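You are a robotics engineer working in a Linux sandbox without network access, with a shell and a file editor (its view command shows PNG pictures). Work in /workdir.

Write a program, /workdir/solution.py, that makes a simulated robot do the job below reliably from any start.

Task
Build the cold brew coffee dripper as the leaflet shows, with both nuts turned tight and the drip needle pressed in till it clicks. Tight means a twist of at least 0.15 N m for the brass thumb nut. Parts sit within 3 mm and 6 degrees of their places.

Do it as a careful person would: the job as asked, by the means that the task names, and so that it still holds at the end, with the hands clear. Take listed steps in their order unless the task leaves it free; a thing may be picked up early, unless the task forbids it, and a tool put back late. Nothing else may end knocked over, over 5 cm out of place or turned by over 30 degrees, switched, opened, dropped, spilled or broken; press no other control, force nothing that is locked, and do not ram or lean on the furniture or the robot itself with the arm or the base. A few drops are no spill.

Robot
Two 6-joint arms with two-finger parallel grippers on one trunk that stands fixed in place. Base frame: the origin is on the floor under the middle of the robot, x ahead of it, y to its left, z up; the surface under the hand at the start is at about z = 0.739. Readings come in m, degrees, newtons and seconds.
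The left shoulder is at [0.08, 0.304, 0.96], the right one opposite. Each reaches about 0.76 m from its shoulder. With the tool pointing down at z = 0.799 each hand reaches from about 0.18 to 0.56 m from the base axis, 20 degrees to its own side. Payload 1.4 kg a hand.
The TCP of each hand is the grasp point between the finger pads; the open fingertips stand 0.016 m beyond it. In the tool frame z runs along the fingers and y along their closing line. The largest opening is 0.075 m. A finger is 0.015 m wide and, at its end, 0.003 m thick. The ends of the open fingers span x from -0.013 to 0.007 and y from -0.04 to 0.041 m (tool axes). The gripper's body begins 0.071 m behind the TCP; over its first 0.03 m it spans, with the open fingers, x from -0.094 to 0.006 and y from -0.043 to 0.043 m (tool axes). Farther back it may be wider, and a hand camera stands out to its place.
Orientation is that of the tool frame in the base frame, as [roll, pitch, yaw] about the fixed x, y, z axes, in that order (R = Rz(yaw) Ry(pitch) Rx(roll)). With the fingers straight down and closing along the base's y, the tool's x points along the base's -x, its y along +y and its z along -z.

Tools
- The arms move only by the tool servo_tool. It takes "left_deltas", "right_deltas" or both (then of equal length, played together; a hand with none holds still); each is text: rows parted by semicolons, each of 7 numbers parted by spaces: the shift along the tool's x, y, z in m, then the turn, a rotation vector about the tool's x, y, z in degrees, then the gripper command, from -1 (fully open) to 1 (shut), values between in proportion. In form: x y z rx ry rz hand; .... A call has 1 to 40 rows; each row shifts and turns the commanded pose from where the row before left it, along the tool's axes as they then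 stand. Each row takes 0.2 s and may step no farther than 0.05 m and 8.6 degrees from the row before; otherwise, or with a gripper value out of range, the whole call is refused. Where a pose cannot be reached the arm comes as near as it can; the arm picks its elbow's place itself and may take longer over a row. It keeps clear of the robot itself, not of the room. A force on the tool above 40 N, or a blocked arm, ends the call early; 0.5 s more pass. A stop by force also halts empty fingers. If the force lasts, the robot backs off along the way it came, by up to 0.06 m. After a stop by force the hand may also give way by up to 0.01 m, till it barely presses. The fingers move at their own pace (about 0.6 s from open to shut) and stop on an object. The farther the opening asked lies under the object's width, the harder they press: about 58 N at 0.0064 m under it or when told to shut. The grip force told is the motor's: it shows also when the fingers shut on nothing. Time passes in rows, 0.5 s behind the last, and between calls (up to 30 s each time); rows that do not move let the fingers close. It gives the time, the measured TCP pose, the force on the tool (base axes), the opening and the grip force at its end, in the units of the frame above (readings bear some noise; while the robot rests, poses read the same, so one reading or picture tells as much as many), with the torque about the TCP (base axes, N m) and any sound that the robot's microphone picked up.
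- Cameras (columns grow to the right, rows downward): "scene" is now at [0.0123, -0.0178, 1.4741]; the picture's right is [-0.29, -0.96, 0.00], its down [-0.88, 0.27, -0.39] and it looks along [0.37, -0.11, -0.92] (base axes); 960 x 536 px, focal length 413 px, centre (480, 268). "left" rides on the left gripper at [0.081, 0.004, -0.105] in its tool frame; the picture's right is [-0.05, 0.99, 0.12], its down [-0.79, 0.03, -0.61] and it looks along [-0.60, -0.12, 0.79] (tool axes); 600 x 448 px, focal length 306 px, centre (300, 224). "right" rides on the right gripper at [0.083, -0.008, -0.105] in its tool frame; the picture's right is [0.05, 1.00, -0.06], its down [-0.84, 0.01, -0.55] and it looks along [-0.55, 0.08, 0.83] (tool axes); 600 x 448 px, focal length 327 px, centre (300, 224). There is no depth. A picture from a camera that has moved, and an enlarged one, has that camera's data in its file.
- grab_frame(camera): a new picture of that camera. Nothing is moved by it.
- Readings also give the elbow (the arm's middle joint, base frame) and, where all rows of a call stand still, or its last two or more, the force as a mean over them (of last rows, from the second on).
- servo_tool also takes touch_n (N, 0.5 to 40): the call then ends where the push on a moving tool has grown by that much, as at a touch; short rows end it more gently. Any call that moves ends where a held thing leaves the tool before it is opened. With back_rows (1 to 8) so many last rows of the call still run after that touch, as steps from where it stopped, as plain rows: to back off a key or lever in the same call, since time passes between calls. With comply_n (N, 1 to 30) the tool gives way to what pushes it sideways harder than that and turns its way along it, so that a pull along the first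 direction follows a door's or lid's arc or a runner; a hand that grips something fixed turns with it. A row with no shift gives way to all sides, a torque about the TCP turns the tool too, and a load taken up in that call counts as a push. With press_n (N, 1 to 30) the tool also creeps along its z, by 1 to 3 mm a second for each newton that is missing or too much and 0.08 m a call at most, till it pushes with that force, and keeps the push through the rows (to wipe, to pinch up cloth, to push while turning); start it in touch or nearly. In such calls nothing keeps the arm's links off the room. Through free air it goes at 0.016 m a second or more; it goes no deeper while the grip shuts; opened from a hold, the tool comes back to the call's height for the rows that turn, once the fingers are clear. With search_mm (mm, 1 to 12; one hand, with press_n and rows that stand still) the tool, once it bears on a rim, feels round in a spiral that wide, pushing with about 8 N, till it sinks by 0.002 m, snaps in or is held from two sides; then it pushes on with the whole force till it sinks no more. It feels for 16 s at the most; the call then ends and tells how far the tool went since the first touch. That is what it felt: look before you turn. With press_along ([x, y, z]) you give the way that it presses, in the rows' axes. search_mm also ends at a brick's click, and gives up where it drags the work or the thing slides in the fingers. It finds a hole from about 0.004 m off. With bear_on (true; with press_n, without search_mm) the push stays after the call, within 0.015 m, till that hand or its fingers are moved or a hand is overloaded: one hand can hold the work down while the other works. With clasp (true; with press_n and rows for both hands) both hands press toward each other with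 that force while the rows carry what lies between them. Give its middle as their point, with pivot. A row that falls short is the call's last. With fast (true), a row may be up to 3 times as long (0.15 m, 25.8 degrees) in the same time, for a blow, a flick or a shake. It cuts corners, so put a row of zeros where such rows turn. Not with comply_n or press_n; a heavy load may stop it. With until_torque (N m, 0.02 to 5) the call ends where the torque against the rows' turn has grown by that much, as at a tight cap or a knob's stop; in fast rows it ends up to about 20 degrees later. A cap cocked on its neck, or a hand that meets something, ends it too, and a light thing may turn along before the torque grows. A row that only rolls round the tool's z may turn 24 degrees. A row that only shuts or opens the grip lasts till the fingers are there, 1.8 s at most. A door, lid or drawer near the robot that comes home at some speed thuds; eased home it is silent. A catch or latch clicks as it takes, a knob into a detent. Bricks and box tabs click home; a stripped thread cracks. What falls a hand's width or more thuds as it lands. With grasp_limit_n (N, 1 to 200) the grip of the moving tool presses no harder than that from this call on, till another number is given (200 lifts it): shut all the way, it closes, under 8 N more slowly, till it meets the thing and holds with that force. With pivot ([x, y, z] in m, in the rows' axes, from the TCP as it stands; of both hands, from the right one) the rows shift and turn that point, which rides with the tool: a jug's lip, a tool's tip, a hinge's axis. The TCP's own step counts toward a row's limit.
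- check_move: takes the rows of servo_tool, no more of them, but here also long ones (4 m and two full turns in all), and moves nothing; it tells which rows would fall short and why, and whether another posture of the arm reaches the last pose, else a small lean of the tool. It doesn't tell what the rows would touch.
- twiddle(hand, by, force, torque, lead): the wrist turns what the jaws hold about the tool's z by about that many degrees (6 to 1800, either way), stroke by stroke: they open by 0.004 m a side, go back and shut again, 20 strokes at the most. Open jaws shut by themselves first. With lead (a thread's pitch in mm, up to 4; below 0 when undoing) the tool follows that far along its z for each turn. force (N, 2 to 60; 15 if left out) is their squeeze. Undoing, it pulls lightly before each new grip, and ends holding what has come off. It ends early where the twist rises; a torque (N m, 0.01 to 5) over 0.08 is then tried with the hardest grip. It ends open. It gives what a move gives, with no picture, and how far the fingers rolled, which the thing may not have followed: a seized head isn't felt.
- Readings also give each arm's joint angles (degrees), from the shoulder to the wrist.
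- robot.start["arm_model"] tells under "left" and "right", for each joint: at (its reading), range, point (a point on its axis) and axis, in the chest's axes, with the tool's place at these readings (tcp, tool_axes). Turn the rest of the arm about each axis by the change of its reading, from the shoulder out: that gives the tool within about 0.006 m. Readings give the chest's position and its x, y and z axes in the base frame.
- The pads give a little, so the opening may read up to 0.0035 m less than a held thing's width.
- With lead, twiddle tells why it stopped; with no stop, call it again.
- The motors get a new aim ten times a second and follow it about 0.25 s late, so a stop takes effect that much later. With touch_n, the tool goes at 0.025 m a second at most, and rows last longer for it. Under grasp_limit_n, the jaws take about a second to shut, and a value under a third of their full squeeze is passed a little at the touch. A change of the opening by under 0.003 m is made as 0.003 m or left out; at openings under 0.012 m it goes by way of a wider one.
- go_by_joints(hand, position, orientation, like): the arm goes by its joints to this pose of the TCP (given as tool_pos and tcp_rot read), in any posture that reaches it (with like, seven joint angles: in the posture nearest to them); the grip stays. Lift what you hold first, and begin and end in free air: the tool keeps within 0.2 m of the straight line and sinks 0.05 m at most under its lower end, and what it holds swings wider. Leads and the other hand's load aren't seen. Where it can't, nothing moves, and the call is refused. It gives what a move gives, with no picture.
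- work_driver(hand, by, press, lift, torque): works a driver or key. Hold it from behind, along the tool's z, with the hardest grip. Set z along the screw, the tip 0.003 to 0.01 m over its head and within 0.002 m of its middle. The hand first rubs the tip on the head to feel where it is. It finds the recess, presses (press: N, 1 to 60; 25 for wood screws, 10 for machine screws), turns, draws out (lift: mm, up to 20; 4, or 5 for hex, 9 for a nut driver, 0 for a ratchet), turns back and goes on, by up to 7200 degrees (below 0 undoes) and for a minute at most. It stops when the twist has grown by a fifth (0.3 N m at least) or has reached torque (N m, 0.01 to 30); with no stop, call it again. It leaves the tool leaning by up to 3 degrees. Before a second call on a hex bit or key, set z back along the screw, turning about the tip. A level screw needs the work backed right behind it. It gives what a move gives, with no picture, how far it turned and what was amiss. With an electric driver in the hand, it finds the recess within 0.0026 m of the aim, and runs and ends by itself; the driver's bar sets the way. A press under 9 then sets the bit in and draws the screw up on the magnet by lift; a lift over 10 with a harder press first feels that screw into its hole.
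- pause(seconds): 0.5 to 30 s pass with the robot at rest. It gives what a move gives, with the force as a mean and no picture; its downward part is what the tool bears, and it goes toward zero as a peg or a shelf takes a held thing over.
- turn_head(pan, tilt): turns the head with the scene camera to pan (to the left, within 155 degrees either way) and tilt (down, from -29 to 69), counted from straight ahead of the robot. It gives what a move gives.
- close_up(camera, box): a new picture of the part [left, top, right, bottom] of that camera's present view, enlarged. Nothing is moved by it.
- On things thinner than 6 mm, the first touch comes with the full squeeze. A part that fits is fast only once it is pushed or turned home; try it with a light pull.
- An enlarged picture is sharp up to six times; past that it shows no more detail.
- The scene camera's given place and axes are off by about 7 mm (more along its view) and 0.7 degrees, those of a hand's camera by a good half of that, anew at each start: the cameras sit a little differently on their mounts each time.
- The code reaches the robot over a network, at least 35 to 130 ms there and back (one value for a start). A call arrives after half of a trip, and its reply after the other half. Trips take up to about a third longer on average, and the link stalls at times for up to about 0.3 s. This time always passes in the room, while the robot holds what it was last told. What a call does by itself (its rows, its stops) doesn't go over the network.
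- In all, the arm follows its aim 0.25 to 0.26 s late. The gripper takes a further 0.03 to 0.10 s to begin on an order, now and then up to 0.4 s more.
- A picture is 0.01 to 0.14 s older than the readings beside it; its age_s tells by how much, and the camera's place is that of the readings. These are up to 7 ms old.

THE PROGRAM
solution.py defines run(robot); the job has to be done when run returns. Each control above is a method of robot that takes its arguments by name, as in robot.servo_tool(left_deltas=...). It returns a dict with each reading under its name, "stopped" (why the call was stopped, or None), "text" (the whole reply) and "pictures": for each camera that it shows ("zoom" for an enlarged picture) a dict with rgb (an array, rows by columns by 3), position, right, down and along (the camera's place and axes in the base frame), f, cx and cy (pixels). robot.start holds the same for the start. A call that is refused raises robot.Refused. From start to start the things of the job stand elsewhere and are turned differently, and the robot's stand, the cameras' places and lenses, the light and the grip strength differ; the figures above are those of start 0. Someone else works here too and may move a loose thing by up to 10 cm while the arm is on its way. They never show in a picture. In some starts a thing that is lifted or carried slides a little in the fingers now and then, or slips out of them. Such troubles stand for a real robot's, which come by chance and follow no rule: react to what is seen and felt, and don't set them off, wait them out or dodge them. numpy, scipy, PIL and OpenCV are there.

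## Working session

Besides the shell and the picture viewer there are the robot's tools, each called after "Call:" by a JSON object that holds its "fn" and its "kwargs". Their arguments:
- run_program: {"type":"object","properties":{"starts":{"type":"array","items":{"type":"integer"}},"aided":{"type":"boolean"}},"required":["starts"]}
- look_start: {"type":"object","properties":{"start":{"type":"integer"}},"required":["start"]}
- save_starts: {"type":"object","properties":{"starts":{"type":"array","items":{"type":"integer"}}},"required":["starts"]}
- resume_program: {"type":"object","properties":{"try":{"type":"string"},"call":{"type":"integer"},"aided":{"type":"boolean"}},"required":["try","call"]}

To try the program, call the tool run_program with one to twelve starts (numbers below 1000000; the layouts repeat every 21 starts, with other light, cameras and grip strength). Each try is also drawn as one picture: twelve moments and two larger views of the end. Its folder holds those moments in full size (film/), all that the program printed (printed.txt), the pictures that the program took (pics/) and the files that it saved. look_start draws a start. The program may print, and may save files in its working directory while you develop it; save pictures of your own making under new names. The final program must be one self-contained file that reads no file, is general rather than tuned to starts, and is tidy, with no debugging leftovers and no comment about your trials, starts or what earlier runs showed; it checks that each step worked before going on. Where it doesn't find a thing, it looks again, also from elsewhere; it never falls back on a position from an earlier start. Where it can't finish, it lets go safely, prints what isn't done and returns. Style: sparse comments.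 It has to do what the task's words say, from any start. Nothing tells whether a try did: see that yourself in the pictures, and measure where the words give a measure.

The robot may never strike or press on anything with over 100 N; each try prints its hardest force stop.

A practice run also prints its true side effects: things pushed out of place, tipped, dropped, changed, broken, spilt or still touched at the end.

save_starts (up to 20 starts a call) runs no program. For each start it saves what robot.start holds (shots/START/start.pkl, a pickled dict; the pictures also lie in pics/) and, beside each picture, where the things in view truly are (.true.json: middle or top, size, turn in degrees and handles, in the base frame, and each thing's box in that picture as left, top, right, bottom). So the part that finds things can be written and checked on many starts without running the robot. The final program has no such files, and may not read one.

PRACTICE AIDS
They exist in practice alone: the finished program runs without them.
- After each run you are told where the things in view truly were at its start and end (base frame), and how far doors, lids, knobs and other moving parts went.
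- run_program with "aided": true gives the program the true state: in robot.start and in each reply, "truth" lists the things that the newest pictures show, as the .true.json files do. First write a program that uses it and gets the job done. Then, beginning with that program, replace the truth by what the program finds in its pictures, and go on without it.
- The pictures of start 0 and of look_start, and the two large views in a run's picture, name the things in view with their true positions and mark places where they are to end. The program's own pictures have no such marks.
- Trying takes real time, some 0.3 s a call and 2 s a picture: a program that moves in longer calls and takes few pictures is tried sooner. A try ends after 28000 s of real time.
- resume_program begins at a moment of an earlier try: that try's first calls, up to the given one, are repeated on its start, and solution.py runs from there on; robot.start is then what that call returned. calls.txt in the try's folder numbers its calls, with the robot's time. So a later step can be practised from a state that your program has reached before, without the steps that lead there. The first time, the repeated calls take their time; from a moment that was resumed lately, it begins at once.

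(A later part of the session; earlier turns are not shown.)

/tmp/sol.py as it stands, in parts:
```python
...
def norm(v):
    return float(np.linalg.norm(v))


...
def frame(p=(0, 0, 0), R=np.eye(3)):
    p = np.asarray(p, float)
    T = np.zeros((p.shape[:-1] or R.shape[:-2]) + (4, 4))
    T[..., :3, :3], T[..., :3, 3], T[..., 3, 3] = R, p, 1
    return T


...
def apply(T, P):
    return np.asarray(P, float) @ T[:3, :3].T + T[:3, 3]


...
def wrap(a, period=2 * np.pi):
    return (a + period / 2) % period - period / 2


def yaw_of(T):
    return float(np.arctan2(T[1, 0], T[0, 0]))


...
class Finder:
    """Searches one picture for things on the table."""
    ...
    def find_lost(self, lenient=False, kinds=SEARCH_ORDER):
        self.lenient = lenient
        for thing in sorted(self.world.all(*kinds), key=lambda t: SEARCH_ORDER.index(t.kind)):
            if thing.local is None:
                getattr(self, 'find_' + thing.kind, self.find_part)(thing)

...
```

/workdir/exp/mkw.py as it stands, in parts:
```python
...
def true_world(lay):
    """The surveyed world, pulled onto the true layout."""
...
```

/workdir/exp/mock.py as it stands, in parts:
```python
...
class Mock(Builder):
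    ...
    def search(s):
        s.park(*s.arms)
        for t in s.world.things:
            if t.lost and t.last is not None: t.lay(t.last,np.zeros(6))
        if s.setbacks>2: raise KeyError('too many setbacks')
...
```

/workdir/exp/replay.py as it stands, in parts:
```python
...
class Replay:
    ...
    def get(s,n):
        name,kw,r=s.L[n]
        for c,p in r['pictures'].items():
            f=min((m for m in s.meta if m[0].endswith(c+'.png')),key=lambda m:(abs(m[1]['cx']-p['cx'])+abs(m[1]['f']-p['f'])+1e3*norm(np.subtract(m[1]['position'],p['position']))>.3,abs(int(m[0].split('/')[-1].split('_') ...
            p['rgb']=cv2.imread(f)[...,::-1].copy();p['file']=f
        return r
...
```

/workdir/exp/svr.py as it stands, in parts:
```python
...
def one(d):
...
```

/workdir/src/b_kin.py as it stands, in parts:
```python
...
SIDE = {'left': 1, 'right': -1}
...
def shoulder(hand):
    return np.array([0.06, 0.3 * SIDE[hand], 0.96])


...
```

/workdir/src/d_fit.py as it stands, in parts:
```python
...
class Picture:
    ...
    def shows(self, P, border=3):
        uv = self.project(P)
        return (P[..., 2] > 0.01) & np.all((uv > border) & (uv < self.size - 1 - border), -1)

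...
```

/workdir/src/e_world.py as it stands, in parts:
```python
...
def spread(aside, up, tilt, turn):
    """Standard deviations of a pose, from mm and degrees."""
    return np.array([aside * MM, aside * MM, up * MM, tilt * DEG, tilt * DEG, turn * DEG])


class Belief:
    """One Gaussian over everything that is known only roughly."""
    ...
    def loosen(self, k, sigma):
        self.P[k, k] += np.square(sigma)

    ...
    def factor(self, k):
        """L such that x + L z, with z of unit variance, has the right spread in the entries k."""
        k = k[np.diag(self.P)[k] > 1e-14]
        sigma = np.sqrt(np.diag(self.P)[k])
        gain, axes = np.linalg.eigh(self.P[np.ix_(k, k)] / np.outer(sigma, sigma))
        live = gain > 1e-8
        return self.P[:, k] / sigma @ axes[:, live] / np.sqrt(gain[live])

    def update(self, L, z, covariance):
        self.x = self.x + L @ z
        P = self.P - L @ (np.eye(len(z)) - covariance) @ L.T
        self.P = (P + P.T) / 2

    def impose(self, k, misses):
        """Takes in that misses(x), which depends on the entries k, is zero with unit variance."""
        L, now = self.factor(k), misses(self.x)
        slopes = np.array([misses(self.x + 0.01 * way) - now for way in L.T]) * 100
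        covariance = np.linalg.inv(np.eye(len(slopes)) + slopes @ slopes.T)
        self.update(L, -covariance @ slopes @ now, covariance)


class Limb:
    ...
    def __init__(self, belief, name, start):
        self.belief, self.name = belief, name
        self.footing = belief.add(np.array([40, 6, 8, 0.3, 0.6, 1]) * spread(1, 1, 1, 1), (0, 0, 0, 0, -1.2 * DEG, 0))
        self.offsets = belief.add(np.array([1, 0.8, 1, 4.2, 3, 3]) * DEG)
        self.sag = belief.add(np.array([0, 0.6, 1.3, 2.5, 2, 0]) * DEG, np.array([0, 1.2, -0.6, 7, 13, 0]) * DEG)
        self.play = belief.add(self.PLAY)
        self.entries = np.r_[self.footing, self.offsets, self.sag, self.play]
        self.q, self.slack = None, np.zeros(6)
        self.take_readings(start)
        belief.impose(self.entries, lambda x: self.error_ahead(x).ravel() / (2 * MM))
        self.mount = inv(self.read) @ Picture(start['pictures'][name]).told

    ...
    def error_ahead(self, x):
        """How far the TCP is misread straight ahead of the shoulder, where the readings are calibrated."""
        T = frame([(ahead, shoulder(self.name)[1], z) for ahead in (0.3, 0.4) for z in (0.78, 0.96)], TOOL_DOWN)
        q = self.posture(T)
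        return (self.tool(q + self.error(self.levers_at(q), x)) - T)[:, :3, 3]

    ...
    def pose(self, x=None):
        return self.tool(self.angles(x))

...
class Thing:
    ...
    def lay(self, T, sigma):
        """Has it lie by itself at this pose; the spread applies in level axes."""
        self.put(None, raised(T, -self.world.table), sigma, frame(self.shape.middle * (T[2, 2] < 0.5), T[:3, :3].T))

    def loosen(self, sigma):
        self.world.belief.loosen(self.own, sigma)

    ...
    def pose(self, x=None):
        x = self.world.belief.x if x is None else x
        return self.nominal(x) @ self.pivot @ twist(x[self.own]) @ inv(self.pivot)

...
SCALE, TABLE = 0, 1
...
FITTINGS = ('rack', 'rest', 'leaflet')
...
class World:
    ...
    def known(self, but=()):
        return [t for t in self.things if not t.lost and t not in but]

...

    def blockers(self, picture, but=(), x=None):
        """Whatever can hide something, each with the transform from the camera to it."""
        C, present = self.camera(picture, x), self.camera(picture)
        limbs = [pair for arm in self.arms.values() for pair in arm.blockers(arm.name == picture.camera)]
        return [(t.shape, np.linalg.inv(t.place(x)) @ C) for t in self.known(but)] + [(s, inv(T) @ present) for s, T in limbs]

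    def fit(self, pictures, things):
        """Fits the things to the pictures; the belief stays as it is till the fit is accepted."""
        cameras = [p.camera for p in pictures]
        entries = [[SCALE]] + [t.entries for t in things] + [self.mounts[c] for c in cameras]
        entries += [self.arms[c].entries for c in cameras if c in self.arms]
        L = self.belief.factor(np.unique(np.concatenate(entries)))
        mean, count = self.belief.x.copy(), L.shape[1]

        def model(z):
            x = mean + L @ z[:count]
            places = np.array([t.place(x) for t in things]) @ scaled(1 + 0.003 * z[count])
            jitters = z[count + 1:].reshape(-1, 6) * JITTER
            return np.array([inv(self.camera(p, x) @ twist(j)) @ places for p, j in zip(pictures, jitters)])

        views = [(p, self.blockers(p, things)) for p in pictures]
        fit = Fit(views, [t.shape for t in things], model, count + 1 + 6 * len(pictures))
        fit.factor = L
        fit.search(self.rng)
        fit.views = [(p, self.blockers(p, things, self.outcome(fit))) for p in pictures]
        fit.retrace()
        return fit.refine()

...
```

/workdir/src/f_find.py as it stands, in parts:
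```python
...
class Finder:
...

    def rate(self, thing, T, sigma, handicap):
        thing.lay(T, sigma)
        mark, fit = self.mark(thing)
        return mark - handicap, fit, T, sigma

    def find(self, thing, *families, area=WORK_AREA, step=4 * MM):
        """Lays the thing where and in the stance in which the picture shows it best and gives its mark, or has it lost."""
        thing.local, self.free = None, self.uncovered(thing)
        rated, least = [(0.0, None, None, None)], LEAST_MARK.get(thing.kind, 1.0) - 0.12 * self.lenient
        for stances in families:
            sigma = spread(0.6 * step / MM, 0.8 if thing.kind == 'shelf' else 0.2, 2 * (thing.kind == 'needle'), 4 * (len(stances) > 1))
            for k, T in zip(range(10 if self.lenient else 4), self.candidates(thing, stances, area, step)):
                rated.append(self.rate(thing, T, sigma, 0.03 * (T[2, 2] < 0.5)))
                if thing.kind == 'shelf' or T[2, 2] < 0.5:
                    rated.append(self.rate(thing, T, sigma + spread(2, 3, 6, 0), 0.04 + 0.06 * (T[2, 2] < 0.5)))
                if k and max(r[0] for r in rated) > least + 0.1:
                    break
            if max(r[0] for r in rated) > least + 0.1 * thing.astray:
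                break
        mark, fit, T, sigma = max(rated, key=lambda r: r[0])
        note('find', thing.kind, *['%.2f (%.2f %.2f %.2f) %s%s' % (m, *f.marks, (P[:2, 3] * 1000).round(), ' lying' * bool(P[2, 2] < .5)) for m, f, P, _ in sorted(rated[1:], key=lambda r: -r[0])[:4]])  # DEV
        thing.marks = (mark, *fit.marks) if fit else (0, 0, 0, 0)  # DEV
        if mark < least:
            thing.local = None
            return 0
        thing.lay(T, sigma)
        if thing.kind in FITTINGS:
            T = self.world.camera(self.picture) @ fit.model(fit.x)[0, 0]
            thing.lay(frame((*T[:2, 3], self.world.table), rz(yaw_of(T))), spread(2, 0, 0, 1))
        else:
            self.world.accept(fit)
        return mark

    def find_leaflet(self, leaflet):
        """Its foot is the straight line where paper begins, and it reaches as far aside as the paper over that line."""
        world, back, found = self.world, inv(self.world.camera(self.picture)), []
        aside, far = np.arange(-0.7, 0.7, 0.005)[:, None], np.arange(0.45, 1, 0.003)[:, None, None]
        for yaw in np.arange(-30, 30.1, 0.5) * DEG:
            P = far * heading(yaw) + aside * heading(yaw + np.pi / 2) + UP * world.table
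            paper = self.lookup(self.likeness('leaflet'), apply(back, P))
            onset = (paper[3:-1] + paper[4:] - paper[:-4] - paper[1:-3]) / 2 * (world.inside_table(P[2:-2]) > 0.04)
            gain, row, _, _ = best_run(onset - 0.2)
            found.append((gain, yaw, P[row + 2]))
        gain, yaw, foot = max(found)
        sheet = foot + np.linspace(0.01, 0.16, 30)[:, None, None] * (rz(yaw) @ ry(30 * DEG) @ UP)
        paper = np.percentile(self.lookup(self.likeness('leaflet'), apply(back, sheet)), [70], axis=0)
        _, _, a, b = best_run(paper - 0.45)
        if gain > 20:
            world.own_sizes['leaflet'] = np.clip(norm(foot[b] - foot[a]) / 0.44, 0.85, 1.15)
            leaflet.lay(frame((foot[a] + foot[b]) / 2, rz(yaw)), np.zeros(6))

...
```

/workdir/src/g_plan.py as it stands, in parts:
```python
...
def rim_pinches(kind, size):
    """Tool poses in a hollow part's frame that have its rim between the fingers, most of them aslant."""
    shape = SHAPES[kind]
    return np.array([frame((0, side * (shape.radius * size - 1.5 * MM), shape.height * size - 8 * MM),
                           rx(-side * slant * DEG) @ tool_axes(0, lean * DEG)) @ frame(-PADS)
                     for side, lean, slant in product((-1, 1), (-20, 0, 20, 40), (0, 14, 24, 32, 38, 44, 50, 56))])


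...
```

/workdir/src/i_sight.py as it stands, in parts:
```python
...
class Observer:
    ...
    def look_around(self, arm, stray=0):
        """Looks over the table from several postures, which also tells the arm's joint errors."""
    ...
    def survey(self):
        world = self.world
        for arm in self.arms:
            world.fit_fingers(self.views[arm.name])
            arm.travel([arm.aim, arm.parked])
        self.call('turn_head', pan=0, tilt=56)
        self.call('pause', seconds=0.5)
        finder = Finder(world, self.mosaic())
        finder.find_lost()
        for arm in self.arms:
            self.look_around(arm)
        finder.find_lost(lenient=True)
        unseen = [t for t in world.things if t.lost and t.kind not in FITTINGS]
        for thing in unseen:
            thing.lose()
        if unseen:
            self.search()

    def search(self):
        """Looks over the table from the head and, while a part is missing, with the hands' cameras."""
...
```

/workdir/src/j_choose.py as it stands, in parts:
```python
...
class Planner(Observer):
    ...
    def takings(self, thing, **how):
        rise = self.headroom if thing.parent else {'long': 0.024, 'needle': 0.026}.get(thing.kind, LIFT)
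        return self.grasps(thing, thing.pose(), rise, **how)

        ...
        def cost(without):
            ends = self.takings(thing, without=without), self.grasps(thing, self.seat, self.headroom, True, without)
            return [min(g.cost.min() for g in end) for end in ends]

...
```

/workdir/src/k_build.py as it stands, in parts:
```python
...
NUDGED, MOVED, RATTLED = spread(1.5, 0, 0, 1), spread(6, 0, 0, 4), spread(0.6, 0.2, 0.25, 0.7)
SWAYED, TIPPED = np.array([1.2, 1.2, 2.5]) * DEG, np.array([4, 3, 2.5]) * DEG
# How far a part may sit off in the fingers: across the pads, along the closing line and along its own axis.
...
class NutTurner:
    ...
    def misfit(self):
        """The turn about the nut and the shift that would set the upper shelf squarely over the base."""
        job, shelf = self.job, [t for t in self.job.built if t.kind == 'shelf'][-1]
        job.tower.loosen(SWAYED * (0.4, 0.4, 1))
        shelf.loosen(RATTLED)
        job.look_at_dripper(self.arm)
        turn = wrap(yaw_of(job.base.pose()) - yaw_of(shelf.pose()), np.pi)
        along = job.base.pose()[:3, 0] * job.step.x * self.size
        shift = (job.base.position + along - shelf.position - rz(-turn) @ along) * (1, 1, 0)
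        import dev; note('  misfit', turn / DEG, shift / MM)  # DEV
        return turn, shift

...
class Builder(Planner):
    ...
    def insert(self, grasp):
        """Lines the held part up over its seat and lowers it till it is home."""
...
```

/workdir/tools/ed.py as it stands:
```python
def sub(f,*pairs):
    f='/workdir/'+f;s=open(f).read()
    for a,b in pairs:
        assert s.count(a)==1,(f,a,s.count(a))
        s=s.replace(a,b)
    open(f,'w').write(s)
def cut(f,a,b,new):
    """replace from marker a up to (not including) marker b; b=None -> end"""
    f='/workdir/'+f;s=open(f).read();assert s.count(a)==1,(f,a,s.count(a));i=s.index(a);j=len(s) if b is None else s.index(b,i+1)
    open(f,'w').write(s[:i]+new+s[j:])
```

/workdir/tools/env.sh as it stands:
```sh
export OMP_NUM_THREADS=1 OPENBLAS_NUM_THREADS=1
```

```bash
cd /workdir && . tools/env.sh && timeout 300 python exp/svr.py 033_start220 033_start226; grep sight /tmp/sv_033_start22?.txt; grep sight# runs/033_start220/say.txt | head -8 | cut -c1-170
```

```text
033_start220 s 0.948/0.930+-0.001 table -11.5+-1.0 err [ 14.31   9.07 -11.07] sd [3.52 5.51 0.33] scene [ 0.66 -5.89 -5.74 -1.1  -0.28  0.91] lost []
    l foot [ 8.99  3.84  0.82 -0.1  -1.66 -0.82] off [ 0.12  1.22  1.17 -0.09  2.36 -3.27] sag [ 1.42  0.35  3.52 13.69] ahead [ 2.46  9.57 -2.35]
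    r foot [-2.4   2.39  7.98  0.   -1.77  0.08] off [ 0.06  1.79  1.2  -2.99 -1.22  2.46] sag [ 1.44  0.38  3.23 12.49] ahead [ 1.67 -1.43  0.07]
033_start226 s 1.025/1.020+-0.002 table -5.3+-1.0 err [10.57  2.26 -5.26] sd [4.87 3.7  0.47] scene [ 0.92 -0.85 -2.7  -0.31 -0.44  0.12] lost []
    l foot [21.21 -1.88 -2.82  0.05 -1.7  -1.39] off [1.18 1.54 0.38 4.3  2.41 0.22] sag [ 0.56 -0.28  3.97 13.4 ] ahead [1.15 2.85 0.67]
    r foot [ 5.44 -7.31  7.47 -0.04 -0.46  0.36] off [ 0.36 -0.04  2.01 -2.91 -0.11 -1.74] sag [ 1.25 -0.5   2.1  12.4 ] ahead [ 6.51 -1.95  0.22]
/tmp/sv_033_start220.txt: sight [np.float64(0.82), np.float64(0.79), np.float64(0.76)] z2 71
/tmp/sv_033_start220.txt: sight [np.float64(0.88), np.float64(0.85)] z2 32
/tmp/sv_033_start220.txt: sight [np.float64(0.88), np.float64(0.85), np.float64(0.82)] z2 34
/tmp/sv_033_start220.txt: sight [np.float64(0.83), np.float64(0.8)] z2 19
/tmp/sv_033_start220.txt: sight [np.float64(0.83), np.float64(0.8), np.float64(0.77)] z2 51
/tmp/sv_033_start220.txt: sight [np.float64(0.84), np.float64(0.81)] z2 18
/tmp/sv_033_start220.txt: sight [np.float64(0.87), np.float64(0.84)] z2 29
/tmp/sv_033_start220.txt: sight [np.float64(0.76), np.float64(0.73)] z2 16
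/tmp/sv_033_start226.txt: sight [np.float64(0.76), np.float64(0.73), np.float64(0.7)] z2 34
/tmp/sv_033_start226.txt: sight [np.float64(0.77), np.float64(0.74)] z2 22
/tmp/sv_033_start226.txt: sight [np.float64(0.74), np.float64(0.71)] z2 12
/tmp/sv_033_start226.txt: sight [np.float64(0.81), np.float64(0.78)] z2 25
/tmp/sv_033_start226.txt: sight [np.float64(0.81), np.float64(0.78), np.float64(0.75)] z2 76
/tmp/sv_033_start226.txt: sight [np.float64(0.83), np.float64(0.8)] z2 13
/tmp/sv_033_start226.txt: sight [np.float64(0.78), np.float64(0.74), np.float64(0.71)] z2 47
/tmp/sv_033_start226.txt: sight [np.float64(0.81)] z2 2
13/25/38     sight#1 base,long,long,shelf,short,short,needle,cup 0.82 0.79 0.82/1840 z2 18 d [-4.84 -12.87 11.02]
15/29/43     sight#2 base,shelf,shelf,short,short,funnel,lid,nut 0.88 0.86/2596 z2 9 d [0.93 -2.68 4.11]
17/34/49     sight#3 lid,nut 0.88 0.85 0.90/316 z2 29 d [-4.58 8.87 0.87]
19/38/54     sight#4 base,shelf,shelf,long,short,short,funnel,lid 0.83 0.83/2106 z2 11 d [1.36 2.46 1.46]
22/46/62     sight#5 shelf,base,shelf,lid,funnel,nut,nut 0.83 0.80/1515 z2 9 d [-9.02 8.94 11.31]
24/50/67     sight#6 shelf,base,shelf,short,lid,funnel,nut,nut 0.84 0.85/763 z2 10 d [-0.71 1.71 2.84]
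26/54/71     sight#7 base,lid,funnel,nut 0.87 0.85 0.82 0.82/1048 z2 37 d [-1.74 -11.55 5.42]
28/57/75     sight#8 base,shelf,shelf,long,long,short,short,needle 0.76 0.73 0.76/2118 z2 15 d [0.99 -1.27 1.42]
```

```bash
cd /workdir && . tools/env.sh && python - <<'E'
import sys; sys.path.insert(0,'tools')
from ed import *
sub('src/e_world.py',('''    def impose(self, k, misses):
        """Takes in that misses(x), which depends on the entries k, is zero with unit variance."""
        L, now = self.factor(k), misses(self.x)
        slopes = np.array([misses(self.x + 0.01 * way) - now for way in L.T]) * 100
        covariance = np.linalg.inv(np.eye(len(slopes)) + slopes @ slopes.T)
        self.update(L, -covariance @ slopes @ now, covariance)
''','''    def slopes(self, function, L):
        return (np.array([function(self.x + 0.01 * way) for way in L.T]) - function(self.x)) * 100

    def impose(self, misses, entries):
        """Takes in that misses(x), which depends on these entries, is zero with unit variance."""
        L = self.factor(entries)
        slopes = self.slopes(misses, L)
        covariance = np.linalg.inv(np.eye(len(slopes)) + slopes @ slopes.T)
        self.update(L, -covariance @ slopes @ misses(self.x), covariance)

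    def tie(self, k, function, entries):
        """Has the so far independent entries k change as function(x), which depends on these other entries, does."""
        L = self.factor(entries)
        self.P -= L @ L.T
        L[k] = self.slopes(function, L).T
        self.P += L @ L.T
'''),
("belief.impose(self.entries, lambda x: self.error_ahead(x).ravel() / (2 * MM))","belief.impose(lambda x: self.error_ahead(x).ravel() / (2 * MM), self.entries)"),
('''        cameras = [p.camera for p in pictures]
        entries = [[SCALE]] + [t.entries for t in things] + [self.mounts[c] for c in cameras]
        entries += [self.arms[c].entries for c in cameras if c in self.arms]
        L = self.belief.factor(np.unique(np.concatenate(entries)))
''','''        entries = [t.entries for t in things] + [self.bearing_on(p) for p in pictures]
        L = self.belief.factor(np.unique(np.concatenate(entries)))
'''),
('''    def blockers(self, picture, but=(), x=None):''','''    def bearing_on(self, picture):
        """The entries of the belief that bear on all that a picture shows."""
        arm = self.arms.get(picture.camera)
        return np.array([SCALE, TABLE, *self.mounts[picture.camera], *(arm.entries if arm else ())])

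    def blockers(self, picture, but=(), x=None):'''))
sub('src/f_find.py',('''    def rate(self, thing, T, sigma, handicap):
        thing.lay(T, sigma)
''','''    def lay(self, thing, T, sigma):
        """Lays the thing so that it keeps its place in the picture, whatever is learnt about the camera later."""
        def place(x):
            moved = world.camera(self.picture, x) @ back
            eye, spot = apply(moved, [camera[:3, 3], middle])
            spot += (spot - eye) * (middle[2] + x[TABLE] - world.table - spot[2]) / (spot - eye)[2]
            return np.r_[spot[:2], yaw_of(moved)]

        thing.lay(T, sigma)
        world, camera, middle = self.world, self.world.camera(self.picture), thing.middle
        back = inv(camera)
        world.belief.tie(thing.own[[0, 1, 5]], place, world.bearing_on(self.picture))

    def rate(self, thing, T, sigma, handicap):
        self.lay(thing, T, sigma)
'''),
('''        thing.lay(T, sigma)
        if thing.kind in FITTINGS:''','''        self.lay(thing, T, sigma)
        if thing.kind in FITTINGS:'''),
("            thing.lay(frame((*T[:2, 3], self.world.table), rz(yaw_of(T))), spread(2, 0, 0, 1))","            self.lay(thing, frame((*T[:2, 3], self.world.table), rz(yaw_of(T))), spread(2, 0, 0, 1))"),
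("leaflet.lay(frame((foot[a] + foot[b]) / 2, rz(yaw)), np.zeros(6))","self.lay(leaflet, frame((foot[a] + foot[b]) / 2, rz(yaw)), np.zeros(6))"))
E
time timeout 300 python exp/svr.py 033_start220 033_start226; grep sight /tmp/sv_033_start22?.txt
```

```text
033_start220 s 0.923/0.930+-0.002 table -0.7+-1.2 err [-1.63  0.13 -0.76] sd [0.91 1.06 0.29] scene [ 4.17 -0.53 -0.28 -1.19 -0.23  0.82] lost []
    l foot [ 7.4  -5.4  -4.5   0.17 -1.5  -0.32] off [-0.32  0.37  0.55  1.64  2.16 -3.3 ] sag [ 1.21 -0.66  5.85 13.34] ahead [-0.22  0.34 -0.22]
    r foot [-3.06  3.07 -0.9  -0.03 -1.53  0.23] off [ 0.22  1.12 -0.08 -0.48 -1.18  2.31] sag [ 1.06 -0.99  6.88 12.76] ahead [0.87 0.84 0.55]
033_start226 s 1.011/1.020+-0.002 table 0.7+-1.2 err [-1.92 -0.56  0.33] sd [0.8  0.78 0.48] scene [-2.73  6.02 -1.77 -0.34  0.03  0.82] lost []
    l foot [20.04 -3.07 -6.28  0.22 -1.62 -0.87] off [ 0.04  0.9  -0.03  5.31  2.36 -0.02] sag [ 1.   -0.72  6.61 13.09] ahead [-0.4  -0.76  1.42]
    r foot [-4.43 -1.43 -4.18 -0.26 -0.49 -0.01] off [ 0.01 -0.29 -0.34 -0.25 -0.03 -1.87] sag [ 1.19 -1.37  3.36 12.79] ahead [ 0.8   0.25 -0.21]
/tmp/sv_033_start220.txt: sight [np.float64(0.82), np.float64(0.79)] z2 17
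/tmp/sv_033_start220.txt: sight [np.float64(0.87)] z2 9
/tmp/sv_033_start220.txt: sight [np.float64(0.88)] z2 1
/tmp/sv_033_start220.txt: sight [np.float64(0.83)] z2 9
/tmp/sv_033_start220.txt: sight [np.float64(0.82)] z2 10
/tmp/sv_033_start220.txt: sight [np.float64(0.82)] z2 5
/tmp/sv_033_start220.txt: sight [np.float64(0.86)] z2 3
/tmp/sv_033_start220.txt: sight [np.float64(0.76), np.float64(0.73)] z2 17
/tmp/sv_033_start226.txt: sight [np.float64(0.77), np.float64(0.73)] z2 24
/tmp/sv_033_start226.txt: sight [np.float64(0.77), np.float64(0.74)] z2 13
/tmp/sv_033_start226.txt: sight [np.float64(0.74), np.float64(0.71)] z2 3
/tmp/sv_033_start226.txt: sight [np.float64(0.81), np.float64(0.78)] z2 13
/tmp/sv_033_start226.txt: sight [np.float64(0.81), np.float64(0.78)] z2 18
/tmp/sv_033_start226.txt: sight [np.float64(0.83)] z2 5
/tmp/sv_033_start226.txt: sight [np.float64(0.77), np.float64(0.74), np.float64(0.71)] z2 48
/tmp/sv_033_start226.txt: sight [np.float64(0.81)] z2 7
real	0m17.229s
user	0m30.962s
sys	0m0.864s
```

```bash
cd /workdir && . tools/env.sh
python - <<'E'
import sys; sys.path.insert(0,'tools')
from ed import *
sub('src/i_sight.py',('''        finder.find_lost()
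        for arm in self.arms:
            self.look_around(arm)
''','''        finder.find_lost()
        for arm in self.arms:
            world.belief.loosen(SCALE, 0.005)
            self.look_around(arm)
'''))
E
timeout 300 python exp/svr.py 033_start220 033_start226 | grep table
cat > exp/reach.py <<'E'
from mock import *
dev.OUT=open('/tmp/o.txt','w')
D={}
for lay in range(21):
    w=true_world(lay)
    for t in w.known():
        if t.kind not in FITTINGS: D.setdefault(t.kind,[]).append(min(norm((t.position-shoulder(h))[:2]) for h in SIDE))
for k,v in D.items(): print(k,(np.sort(v)[[0,1,2,-8,-7,-6,-5,-4,-3,-2,-1]]*1000).round().astype(int))
for lay in (10,16):
  j=Mock(lay);w=j.world;print('s',w.scale,w.table)
  for t in w.things: t.local=None
  for kind in GRIPS:
    t=w.one(kind);out=[]
    for how in [{}]+[dict(holds=rim_pinches(kind,w.scale),width=RIM)]*(kind in HOLLOW):
        lo,hi=.5,.85
        for _ in range(8):
            m=(lo+hi)/2;t.lay(frame((.06+m,.3,w.table+STORED.get(kind,(0,0))[1]*MM)),np.zeros(6))
            ok=np.isfinite(j.takings(t,**how)[0].cost.min());lo,hi=(m,hi) if ok else (lo,m)
        out.append(round(lo*1000))
    t.local=None;print(kind,out,end='; ')
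  print()
E
timeout 500 python exp/reach.py; grep -n "'lid'\|'nut'\|'filter'" -A3 src/c_shapes.py | head -30
```

```text
033_start220 s 0.919/0.930+-0.002 table -0.8+-1.2 err [-1.56  0.09 -0.94] sd [0.82 0.93 0.32] scene [ 4.22 -0.5  -0.55 -1.2  -0.23  0.84] lost []
033_start226 s 1.007/1.020+-0.003 table 0.6+-1.2 err [-2.13 -0.46  0.24] sd [0.69 0.53 0.47] scene [-3.1   5.97 -2.95 -0.35  0.05  0.84] lost []
base [285 302 313 455 455 460 463 493 512 514 547]
cup [170 195 211 363 367 422 424 441 499 509 722]
beaker [179 262 269 487 489 490 492 502 543 568 717]
funnel [200 224 295 520 582 583 593 593 598 640 652]
long [369 374 469 557 561 562 565 569 573 580 584]
shelf [320 324 332 502 503 503 515 521 523 523 543]
amber [167 192 195 436 526 567 606 607 644 674 723]
filter [186 259 270 536 540 572 585 602 613 675 698]
dish [236 257 286 502 521 541 594 596 616 635 646]
short [369 392 423 583 587 588 589 602 607 623 624]
nut [209 227 232 529 530 552 562 571 580 631 646]
flask [199 227 231 534 540 543 545 546 574 666 725]
needle [388 481 487 561 563 572 574 575 576 594 611]
lid [229 289 294 509 515 544 567 583 624 627 680]
s 0.9299999999999999 0.75
cup [713, 767]; beaker [756, 767]; funnel [704, 623]; long [776]; shelf [716]; amber [743, 768]; filter [732]; dish [704, 500]; short [756]; nut [691]; flask [743, 771]; needle [754]; lid [704]; 
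s 1.0199999999999998 0.735
cup [713, 767]; beaker [754, 769]; funnel [704, 665]; long [784]; shelf [708]; amber [742, 769]; filter [731]; dish [691, 500]; short [754]; nut [691]; flask [743, 773]; needle [754]; lid [691]; 
269:    'filter': Shape(Piece(turned((17, 0), (18, 1), (18, 4), (2, 4), (2, 37), (6, 39), (6, 49), (5, 50)))),
270-    'dish': Shape(Piece(turned((22, 0), (23.4, 1.5), (23.4, 6), (28, 6), (28, 17.7)),
271-                        turned((20.3, 2.6), (20.3, 9), (25.6, 12), (25.6, 17.7)))),
272-    'short': Shape(Piece(square((11, 0), (11, 70), (6, 70), (6, 77.5), (5, 78.7))),
--
274:    'nut': Shape(Domed(12.2, 10.5, 16)),
275-    'flask': Shape(Piece(turned((20.2, 0), (22, 2), (22, 22), (30, 22), (30, 76.6)),
276-                         turned((19, 3), (19, 25), (27, 28), (27, 76.6)), clear=True, rings=(35.7, 46, 56.5, 67)),
277-                   Piece(turned((7.8, 3), (7.8, 16)), turned((3, 3), (3, 12), (6, 16)))),
--
279:    'lid': Shape(Piece(turned((24.8, 0), (26.4, 1.6), (26.4, 6), (30, 6), (30, 15), (29, 16)),
280-                       turned((9.2, 0), (7.7, 1.4), (7.7, 16)))),
281-    'rack': Shape(block(220, 60, 18.8)),
282-    'rest': Shape(block(184, 10.5, 15.5, -40), block(184, 10.5, 15.5, 40), block(10.5, 69.5, 6)),
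```

```bash
cd /workdir && . tools/env.sh && python - <<'E'
import sys; sys.path.insert(0,'tools')
from ed import *
sub('src/i_sight.py',('''            world.belief.loosen(SCALE, 0.005)
''',''),('''        if unseen:
            self.search()
''','''        if unseen:
            self.search()
        world.belief.loosen(SCALE, 0.008)
'''))
sub('src/k_build.py',("turn = wrap(yaw_of(job.base.pose()) - yaw_of(shelf.pose()), np.pi)","turn = wrap(yaw_of(job.base.pose()) - yaw_of(shelf.pose()), np.pi) + SPRING_BACK"),
("SWAYED, TIPPED = np.array([1.2, 1.2, 2.5]) * DEG, np.array([4, 3, 2.5]) * DEG","SWAYED, TIPPED, SPRING_BACK = np.array([1.2, 1.2, 2.5]) * DEG, np.array([4, 3, 2.5]) * DEG, 0.5 * DEG"))
E
cat > tools/s.sh <<'E'
#!/bin/bash
# short log of runs
for d in "$@"; do echo "## $d"; grep -E 'SETBACK|STOP|SOUND|final|Trace|Error|seated False|screw|misfit|leaving|pressed|plan .*(inf|\[0\.)' $d/say.txt | grep -v 'torque grew' | cut -c1-125; grep checkpoint $d/say.txt | sed -n '1p;4p;$p' | cut -c1-60; grep truth $d/say.txt | tail -1 | sed -E 's/ t0//g; s/\. +/ /g; s/ +/ /g' ; done
E
timeout 100 python exp/mock.py 3 | head
```

```text
3 built 17 sim 750 calls 343 cpu 22 
       plan lid 4.6 right [6. 59. 67. 39. 0. 0.] lean 16 16 [0. 0. 1. 0.3 0. 0.74]
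```

Call:
{"fn": "run_program", "kwargs": {"starts": [211,223,224,229], "aided": true}}

```text
start 211: the program ran to its end; ended at 373 s after 209 calls; force stops 0; side effects: none; picture: runs/034_start211/film.png
truly, at the start (base frame, m): dripper base middle [0.463, 0.078, 0.753], turned 164.0 degrees; long post middle [0.596, 0.345, 0.829], turned -78.0 degrees; short post middle [0.612, 0.298, 0.808], turned 109.0 degrees; long post middle [0.581, 0.392, 0.829], turned 108.0 degrees; short post middle [0.628, 0.251, 0.808], turned 115.0 degrees; dripper shelf middle [0.505, -0.082, 0.76], turned -150.0 degrees; dripper shelf middle [0.519, -0.203, 0.76], turned 10.0 degrees; cork cup middle [0.269, 0.161, 0.756], turned -71.0 degrees; coffee beaker middle [0.305, 0.465, 0.785], turned -115.0 degrees; beaker funnel middle [0.712, 0.317, 0.751], turned 13.0 degrees; amber grounds glass middle [0.495, -0.337, 0.773], turned -175.0 degrees; steel filter middle [0.454, 0.473, 0.766], turned 118.0 degrees; shower dish middle [0.468, 0.352, 0.748], turned 116.0 degrees; flask lid middle [0.367, -0.221, 0.747], turned 78.0 degrees; brass thumb nut middle [0.668, -0.08, 0.747], turned -7.0 degrees; brass thumb nut middle [0.517, -0.282, 0.747], turned 118.0 degrees
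truly, at the end (base frame, m): dripper base middle [0.463, 0.078, 0.753], turned 164.0 degrees; long post middle [0.596, 0.345, 0.829], turned -78.0 degrees; short post middle [0.295, -0.069, 0.787], turned 1.0 degrees; long post middle [0.581, 0.392, 0.829], turned 108.0 degrees; short post middle [0.628, 0.251, 0.808], turned 115.0 degrees; dripper shelf middle [0.505, -0.082, 0.76], turned -150.0 degrees; dripper shelf middle [0.519, -0.203, 0.76], turned 10.0 degrees; cork cup middle [0.462, 0.078, 0.769], turned -36.0 degrees; coffee beaker middle [0.461, 0.077, 0.802], turned 164.0 degrees; beaker funnel middle [0.778, 0.305, 0.751], turned 14.0 degrees; amber grounds glass middle [0.495, -0.337, 0.773], turned -175.0 degrees; steel filter middle [0.454, 0.473, 0.766], turned 118.0 degrees; shower dish middle [0.468, 0.352, 0.748], turned 116.0 degrees; blue water flask middle [0.687, 0.524, 0.78], turned 147.0 degrees; flask lid middle [0.367, -0.221, 0.747], turned 78.0 degrees; brass thumb nut middle [0.668, -0.08, 0.747], turned -7.0 degrees
Stopped, as the funnel is out of reach. Not done: funnel, long, long, shelf, amber, filter, dish, short, short, shelf, nut, nut, flask, needle, lid

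start 223: the program ran to its end; ended at 1095 s after 665 calls; force stops 0; side effects: none; picture: runs/034_start223/film.png
truly, at the start (base frame, m): dripper base middle [0.343, 0.011, 0.754], turned -166.0 degrees; long post middle [0.594, 0.275, 0.822], turned 70.0 degrees; short post middle [0.578, 0.234, 0.803], turned -100.0 degrees; long post middle [0.609, 0.316, 0.822], turned -102.0 degrees; short post middle [0.563, 0.193, 0.803], turned -107.0 degrees; dripper shelf middle [0.498, -0.173, 0.762], turned 18.0 degrees; dripper shelf middle [0.513, -0.275, 0.76], turned 0.0 degrees; cork cup middle [0.411, -0.341, 0.757], turned 167.0 degrees; coffee beaker middle [0.492, 0.483, 0.783], turned 6.0 degrees; beaker funnel middle [0.355, 0.3, 0.753], turned 179.0 degrees; amber grounds glass middle [0.689, 0.436, 0.772], turned 39.0 degrees; steel filter middle [0.314, 0.209, 0.766], turned 77.0 degrees; shower dish middle [0.64, -0.038, 0.75], turned 69.0 degrees; blue water flask middle [0.786, 0.307, 0.779], turned -76.0 degrees; flask lid middle [0.484, 0.39, 0.75], turned -108.0 degrees; brass thumb nut middle [0.537, 0.106, 0.75], turned -44.0 degrees
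truly, at the end (base frame, m): dripper base middle [0.343, 0.011, 0.754], turned -166.0 degrees; long post middle [0.276, -0.005, 0.828], turned 12.0 degrees; short post middle [0.276, -0.005, 0.933], turned -171.0 degrees; short post middle [0.409, 0.027, 0.933], turned -171.0 degrees; dripper shelf middle [0.343, 0.011, 0.885], turned 14.0 degrees; dripper shelf middle [0.342, 0.011, 0.962], turned 14.0 degrees; cork cup middle [0.343, 0.011, 0.769], turned -151.0 degrees; coffee beaker middle [0.342, 0.012, 0.798], turned -61.0 degrees; beaker funnel middle [0.341, 0.012, 0.842], turned 133.0 degrees; amber grounds glass middle [0.342, 0.011, 0.893], turned -18.0 degrees; steel filter middle [0.343, 0.01, 0.891], turned 66.0 degrees; shower dish middle [0.343, 0.01, 0.926], turned 95.0 degrees; blue water flask middle [0.343, 0.01, 0.982], turned -141.0 degrees; flask lid middle [0.343, 0.011, 1.021], turned -169.0 degrees; brass thumb nut middle [0.409, 0.027, 0.974], turned -166.0 degrees; brass thumb nut middle [0.276, -0.005, 0.974], turned 124.0 degrees
The dripper is built.

start 224: the program ran to its end; ended at 1016 s after 611 calls; force stops 0; side effects: ct needle is still touched; picture: runs/034_start224/film.png
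truly, at the start (base frame, m): dripper base middle [0.251, 0.052, 0.75], turned 41.0 degrees; long post middle [0.57, 0.303, 0.822], turned 64.0 degrees; short post middle [0.553, 0.259, 0.802], turned -14.0 degrees; long post middle [0.587, 0.347, 0.822], turned 165.0 degrees; short post middle [0.537, 0.215, 0.802], turned 69.0 degrees; dripper shelf middle [0.459, -0.161, 0.751], turned -4.0 degrees; dripper shelf middle [0.47, -0.243, 0.757], turned -5.0 degrees; cork cup middle [0.289, 0.242, 0.753], turned -169.0 degrees; coffee beaker middle [0.771, 0.388, 0.78], turned -89.0 degrees; beaker funnel middle [0.475, 0.49, 0.749], turned -15.0 degrees; amber grounds glass middle [0.282, 0.389, 0.769], turned -111.0 degrees; steel filter middle [0.478, 0.313, 0.762], turned -23.0 degrees; shower dish middle [0.456, 0.123, 0.746], turned -169.0 degrees; blue water flask middle [0.293, -0.239, 0.776], turned -40.0 degrees; flask lid middle [0.401, -0.423, 0.745], turned 77.0 degrees; brass thumb nut middle [0.228, -0.177, 0.745], turned -85.0 degrees
truly, at the end (base frame, m): dripper base middle [0.251, 0.052, 0.75], turned 41.0 degrees; long post middle [0.195, 0.004, 0.83], turned -139.0 degrees; short post middle [0.195, 0.004, 0.942], turned -53.0 degrees; dripper shelf middle [0.251, 0.052, 0.972], turned 41.0 degrees; dripper shelf middle [0.251, 0.052, 0.89], turned 41.0 degrees; cork cup middle [0.251, 0.051, 0.765], turned 167.0 degrees; coffee beaker middle [0.251, 0.051, 0.797], turned -164.0 degrees; amber grounds glass middle [0.25, 0.053, 0.899], turned 131.0 degrees; steel filter middle [0.25, 0.053, 0.897], turned -76.0 degrees; shower dish middle [0.25, 0.053, 0.935], turned 159.0 degrees; blue water flask middle [0.25, 0.052, 0.994], turned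 -23.0 degrees; flask lid middle [0.401, -0.423, 0.745], turned 77.0 degrees; brass thumb nut middle [0.306, 0.101, 0.986], turned -150.0 degrees; brass thumb nut middle [0.195, 0.004, 0.986], turned -86.0 degrees; drip needle middle [0.151, 0.505, 0.974], turned -166.0 degrees
Stopped, as there is no way to put the needle down. Not done: needle, lid

start 229: the program ran to its end; ended at 1086 s after 612 calls; force stops 0; side effects: none; picture: runs/034_start229/film.png
truly, at the start (base frame, m): dripper base middle [0.438, 0.12, 0.761], turned -100.0 degrees; long post middle [0.597, 0.384, 0.827], turned -3.0 degrees; short post middle [0.585, 0.348, 0.809], turned -88.0 degrees; long post middle [0.593, 0.427, 0.827], turned 104.0 degrees; short post middle [0.605, 0.299, 0.809], turned -95.0 degrees; dripper shelf middle [0.52, -0.058, 0.771], turned -17.0 degrees; dripper shelf middle [0.492, -0.158, 0.771], turned -158.0 degrees; cork cup middle [0.32, 0.188, 0.764], turned 74.0 degrees; coffee beaker middle [0.237, 0.333, 0.789], turned -140.0 degrees; beaker funnel middle [0.473, 0.268, 0.76], turned -87.0 degrees; amber grounds glass middle [0.377, -0.287, 0.779], turned -120.0 degrees; steel filter middle [0.632, 0.177, 0.772], turned -162.0 degrees; shower dish middle [0.303, 0.51, 0.758], turned 114.0 degrees; blue water flask middle [0.399, 0.448, 0.785], turned -12.0 degrees; flask lid middle [0.644, -0.07, 0.757], turned -18.0 degrees; brass thumb nut middle [0.578, 0.082, 0.757], turned 127.0 degrees
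truly, at the end (base frame, m): dripper base middle [0.438, 0.12, 0.761], turned -100.0 degrees; long post middle [0.449, 0.187, 0.834], turned -13.0 degrees; short post middle [0.427, 0.054, 0.936], turned -103.0 degrees; long post middle [0.427, 0.054, 0.834], turned 79.0 degrees; short post middle [0.449, 0.187, 0.936], turned -104.0 degrees; dripper shelf middle [0.438, 0.12, 0.889], turned 80.0 degrees; dripper shelf middle [0.438, 0.12, 0.963], turned -100.0 degrees; cork cup middle [0.439, 0.121, 0.775], turned 72.0 degrees; coffee beaker middle [0.439, 0.12, 0.804], turned 122.0 degrees; beaker funnel middle [0.438, 0.12, 0.847], turned -108.0 degrees; amber grounds glass middle [0.438, 0.12, 0.897], turned -77.0 degrees; steel filter middle [0.438, 0.119, 0.895], turned -162.0 degrees; shower dish middle [0.437, 0.12, 0.929], turned 38.0 degrees; blue water flask middle [0.438, 0.121, 0.983], turned -61.0 degrees; flask lid middle [0.438, 0.121, 1.021], turned 11.0 degrees; brass thumb nut middle [0.449, 0.187, 0.976], turned 100.0 degrees
The dripper is built.
```

```bash
cd /workdir && tools/s.sh runs/034_start211 | head -12;  tools/s.sh runs/034_start223 runs/034_start229; tools/s.sh runs/034_start224 | head -30
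```

```text
## runs/034_start211
80/135/175 plan funnel inf
80/135/175 plan funnel inf
80/135/177 plan short 7.42 left [-6. 39. 106. -21. 21. 14.] lean 58 58 [0. 0. 1. 0.3 -0.07 0.74]
94/170/214 SETBACK Astray('the funnel is no longer where it was')
104/179/229 plan funnel inf
104/179/229 plan funnel inf
104/179/239 SETBACK Setback('the funnel is out of reach')
112/193/252 plan funnel inf
112/193/252 plan funnel inf
112/193/262 SETBACK Setback('the funnel is out of reach')
120/207/276 plan funnel inf
## runs/034_start223
361/544/775 screw right lean 8 sweep 188
452/747/1404   misfit 7.85 [-0.43 -3.4 -0. ]
456/750/1421   misfit 0.95 [-0.34 0.01 -0. ]
460/754/1433   misfit 1.16 [-0.38 -0.02 -0. ]
466/758/1446   misfit 0.793 [-0.28 -0.4 -0. ]
491/799/1502 screw left lean 24 sweep 132
544/934/1924   misfit 4.31 [-0.68 3.4 -0. ]
548/938/1947   misfit 0.73 [0.23 -0.44 -0. ]
554/941/1963   misfit 0.667 [-0.22 0.63 -0. ]
611/1021/2113   pressed [0.17 0.93 3.44] [3.2 -4.5 7.5] [-0.08 0.06 0.49 2.35 0.04 -0. ]
612/1022/2120   pressed [-0.87 1.96 2.45] [-3. 3.4 2.4] [-0.08 0.28 0.69 4.93 -0.12 -0.02]
613/1024/2127   pressed [-3.32 3.8 0.82] [2. -1.4 11.2] [-0.08 0.5 0.89 7.41 -0.19 0. ]
614/1025/2134 SOUND heard: snap
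614/1025/2134   pressed [-4.82 4.15 -0.32] [1.2 0.1 14.2] [-0.08 0.72 1.09 9.59 -0.27 -0. ]
626/1044/2164 STOP stopped in row 8 (left hand): the held thing left the tool; the commanded pose is now the measured one
626/1044/2164 SOUND heard: thud
627/1044/2164 SETBACK Stopped('stopped in row 8 (left hand): the held thing left the tool; the commanded pose is now the meas
664/1094/2250 == final 17 real 2250 cpu 73 {'servo_tool': 1995, 'turn_head': 1, 'pause': 4, 'grab_frame': 7, 'close_up': 150,
29/66/76 == checkpoint 0 s 0.9466 table 0.7421 real 76 cpu 1
100/166/210 == checkpoint 3 s 0.9502 table 0.7421 real 210 c
618/1028/2144 == checkpoint 16 s 0.9508 table 0.7423 real 21
665/1094/2251 truth s 0.955 [0.343, 0.011, 0.754] -166 nut [72 -1.] [234.6 251.3]; nut [-71 0.] [234.6 251.3]; lid [0 0.] [283.8 300.5]; flask [0 1.] [212.6 290.1]; dish [0 1.] [184.3 202.1]; filter [0 1.] [130.9 181.2]; glass [ 1 -0.] [126.7 189.5]; funnel [ 2 -2.] [ 93.2 116.2]; beaker [ 1 -1.] [ 15.7 100.5]; cup [0 0.] [11.5 44 ]; shelf [ 1 -0.] [225.1 234.6] y0; shelf [0 0.] [144.5 155 ] y0; post [-71 0.] [155 245.] y-5; post [72 -1.] [155 245.] y-5; post [72 -1.] [ 12.6 167.5] y-2;
## runs/034_start229
285/434/623 plan short 0.546 left [0. 55. 62. 40. -2. -5.] lean 24 24 home
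356/548/801 screw left lean 24 sweep 132
427/736/1378   misfit 9.4 [-0.22 -0.1 -0. ]
431/740/1397   misfit 0.648 [-0.54 0.34 -0. ]
437/745/1409   misfit 0.574 [0.29 -0.98 -0. ]
459/779/1469 screw left lean 16 sweep 140
517/940/1982   misfit 4.52 [-2.18 -0.34 -0. ]
521/944/2004   misfit 0.313 [0.98 -0.5 -0. ]
527/948/2021   misfit 0.448 [-0.88 -0.18 -0. ]
574/1022/2171   pressed [-1.31 0.83 2.93] [3.1 -1.8 3.6] [-0.07 0.56 -0.33 2.43 0.16 0.2 ]
575/1024/2178   pressed [-1.99 1.3 1.81] [1.7 -1.5 7.8] [-0.07 0.79 -0.13 4.75 0.11 0.28]
576/1025/2185   pressed [-3.78 2.1 1.04] [0.4 -0.5 8.4] [-0.07 1.02 0.08 7.12 0.11 0.4 ]
577/1026/2193 SOUND heard: snap
577/1026/2193   pressed [-5.4 1.62 -1.69] [0.3 1.5 13.1] [-0.07 1.24 0.29 9.15 0.11 0.52]
611/1085/2285 == final 17 real 2285 cpu 79 {'servo_tool': 2015, 'turn_head': 1, 'pause': 5, 'grab_frame': 7, 'close_up': 163,
29/68/81 == checkpoint 0 s 0.9246 table 0.7484 real 81 cpu 1
103/165/216 == checkpoint 3 s 0.9289 table 0.7485 real 216 c
581/1030/2203 == checkpoint 16 s 0.9278 table 0.7485 real 22
612/1085/2286 truth s 0.930 [0.438, 0.12, 0.761] -100 nut [-73 -1.] [235.5 251.6]; lid [-1 -0.] [284.9 301.1]; flask [-1 -0.] [214 290.3]; dish [ 0 -1.] [184.9 202.2]; filter [1 0.] [131.2 181.7]; glass [0 0.] [128 190.3]; funnel [0 0.] [ 93.5 116.1]; beaker [-0 1.] [ 16.1 101.1]; cup [-1 1.] [11.8 44.1]; shelf [0 0.] [225.8 235.5] y0; shelf [0 0.] [145.2 155.9] y0; post [-73 -1.] [155.9 245.2] y-4; post [72 1.] [ 12.9 168.8] y-1; post [72 1.] [155.9 245.2] y-3; post [-73 -1.] [ 12.9 168.8] y-3;
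## runs/034_start224
312/467/691 SETBACK Setback('the shelf has shifted in the fingers')
313/470/694 leaving shelf 3.71 True
355/520/787 screw left lean 8 sweep 180
393/642/1095 STOP stopped in row 9 (left hand): the held thing left the tool; the commanded pose is now the measured one
398/647/1113 SETBACK Setback("the nut isn't between the fingers")
407/656/1127 screw left lean 8 sweep 180
426/681/1189   misfit 7.27 [1.46 -0.47 -0. ]
430/684/1203   misfit 0.794 [0.99 -0.87 -0. ]
435/688/1214   misfit 0.552 [-0.72 -1.37 -0. ]
455/725/1270 screw left lean 8 sweep 188
499/845/1616   misfit 4.27 [-4.67 4.17 -0. ]
503/848/1630   misfit 0.849 [-0.76 0.38 -0. ]
507/851/1643   misfit 0.782 [-0.86 0.45 -0. ]
513/854/1652   misfit 0.802 [-0.96 0.41 -0. ]
568/942/1799   pressed [-1.65 3.76 1.56] [2. -2.7 5.8] [0. 0.17 0.18 1.53 -0.08 0.07]
569/943/1804   pressed [-2.11 4.34 0.94] [-1.4 1.4 3.8] [0. 0.34 0.36 2.84 -0.21 0.1 ]
570/944/1810   pressed [-2.9 4.36 0.09] [0.5 1.6 11. ] [0. 0.51 0.54 4.1 -0.23 0.21]
571/946/1816   pressed [-2.69 3.48 -0.67] [0.2 2.8 15. ] [0. 0.67 0.73 5.31 -0.22 0.34]
572/947/1822   pressed [-2.59 4.01 -1.95] [0.2 0.4 18.2] [0. 0.84 0.91 6.69 -0.29 0.41]
573/948/1829   pressed [-4.43 6.36 -6.29] [1.1 -0.8 21.8] [0. 1.01 1.09 7.97 -0.34 0.49]
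574/949/1839   pressed [-8.48 10.49 -12.36] [-0.5 0.7 18.5] [0. 1.18 1.27 9.25 -0.36 0.58]
580/958/1872 SETBACK Setback('the dripper leans')
583/965/1885 plan shelf inf
583/965/1885 plan flask 0.812 right [65. 12. 86. 54. 3. 15.] lean 28.2 31 [0. 0. 1. 0.25 0.05 0.95]
596/988/1958 SETBACK Setback('there is no way to put the needle down')
597/991/1962 SETBACK Setback('there is no way to put the needle down')
598/993/1964 SETBACK Setback('there is no way to put the needle down')
599/994/1966 SETBACK Setback('there is no way to put the needle down')
600/996/1969 SETBACK Setback('there is no way to put the needle down')
```

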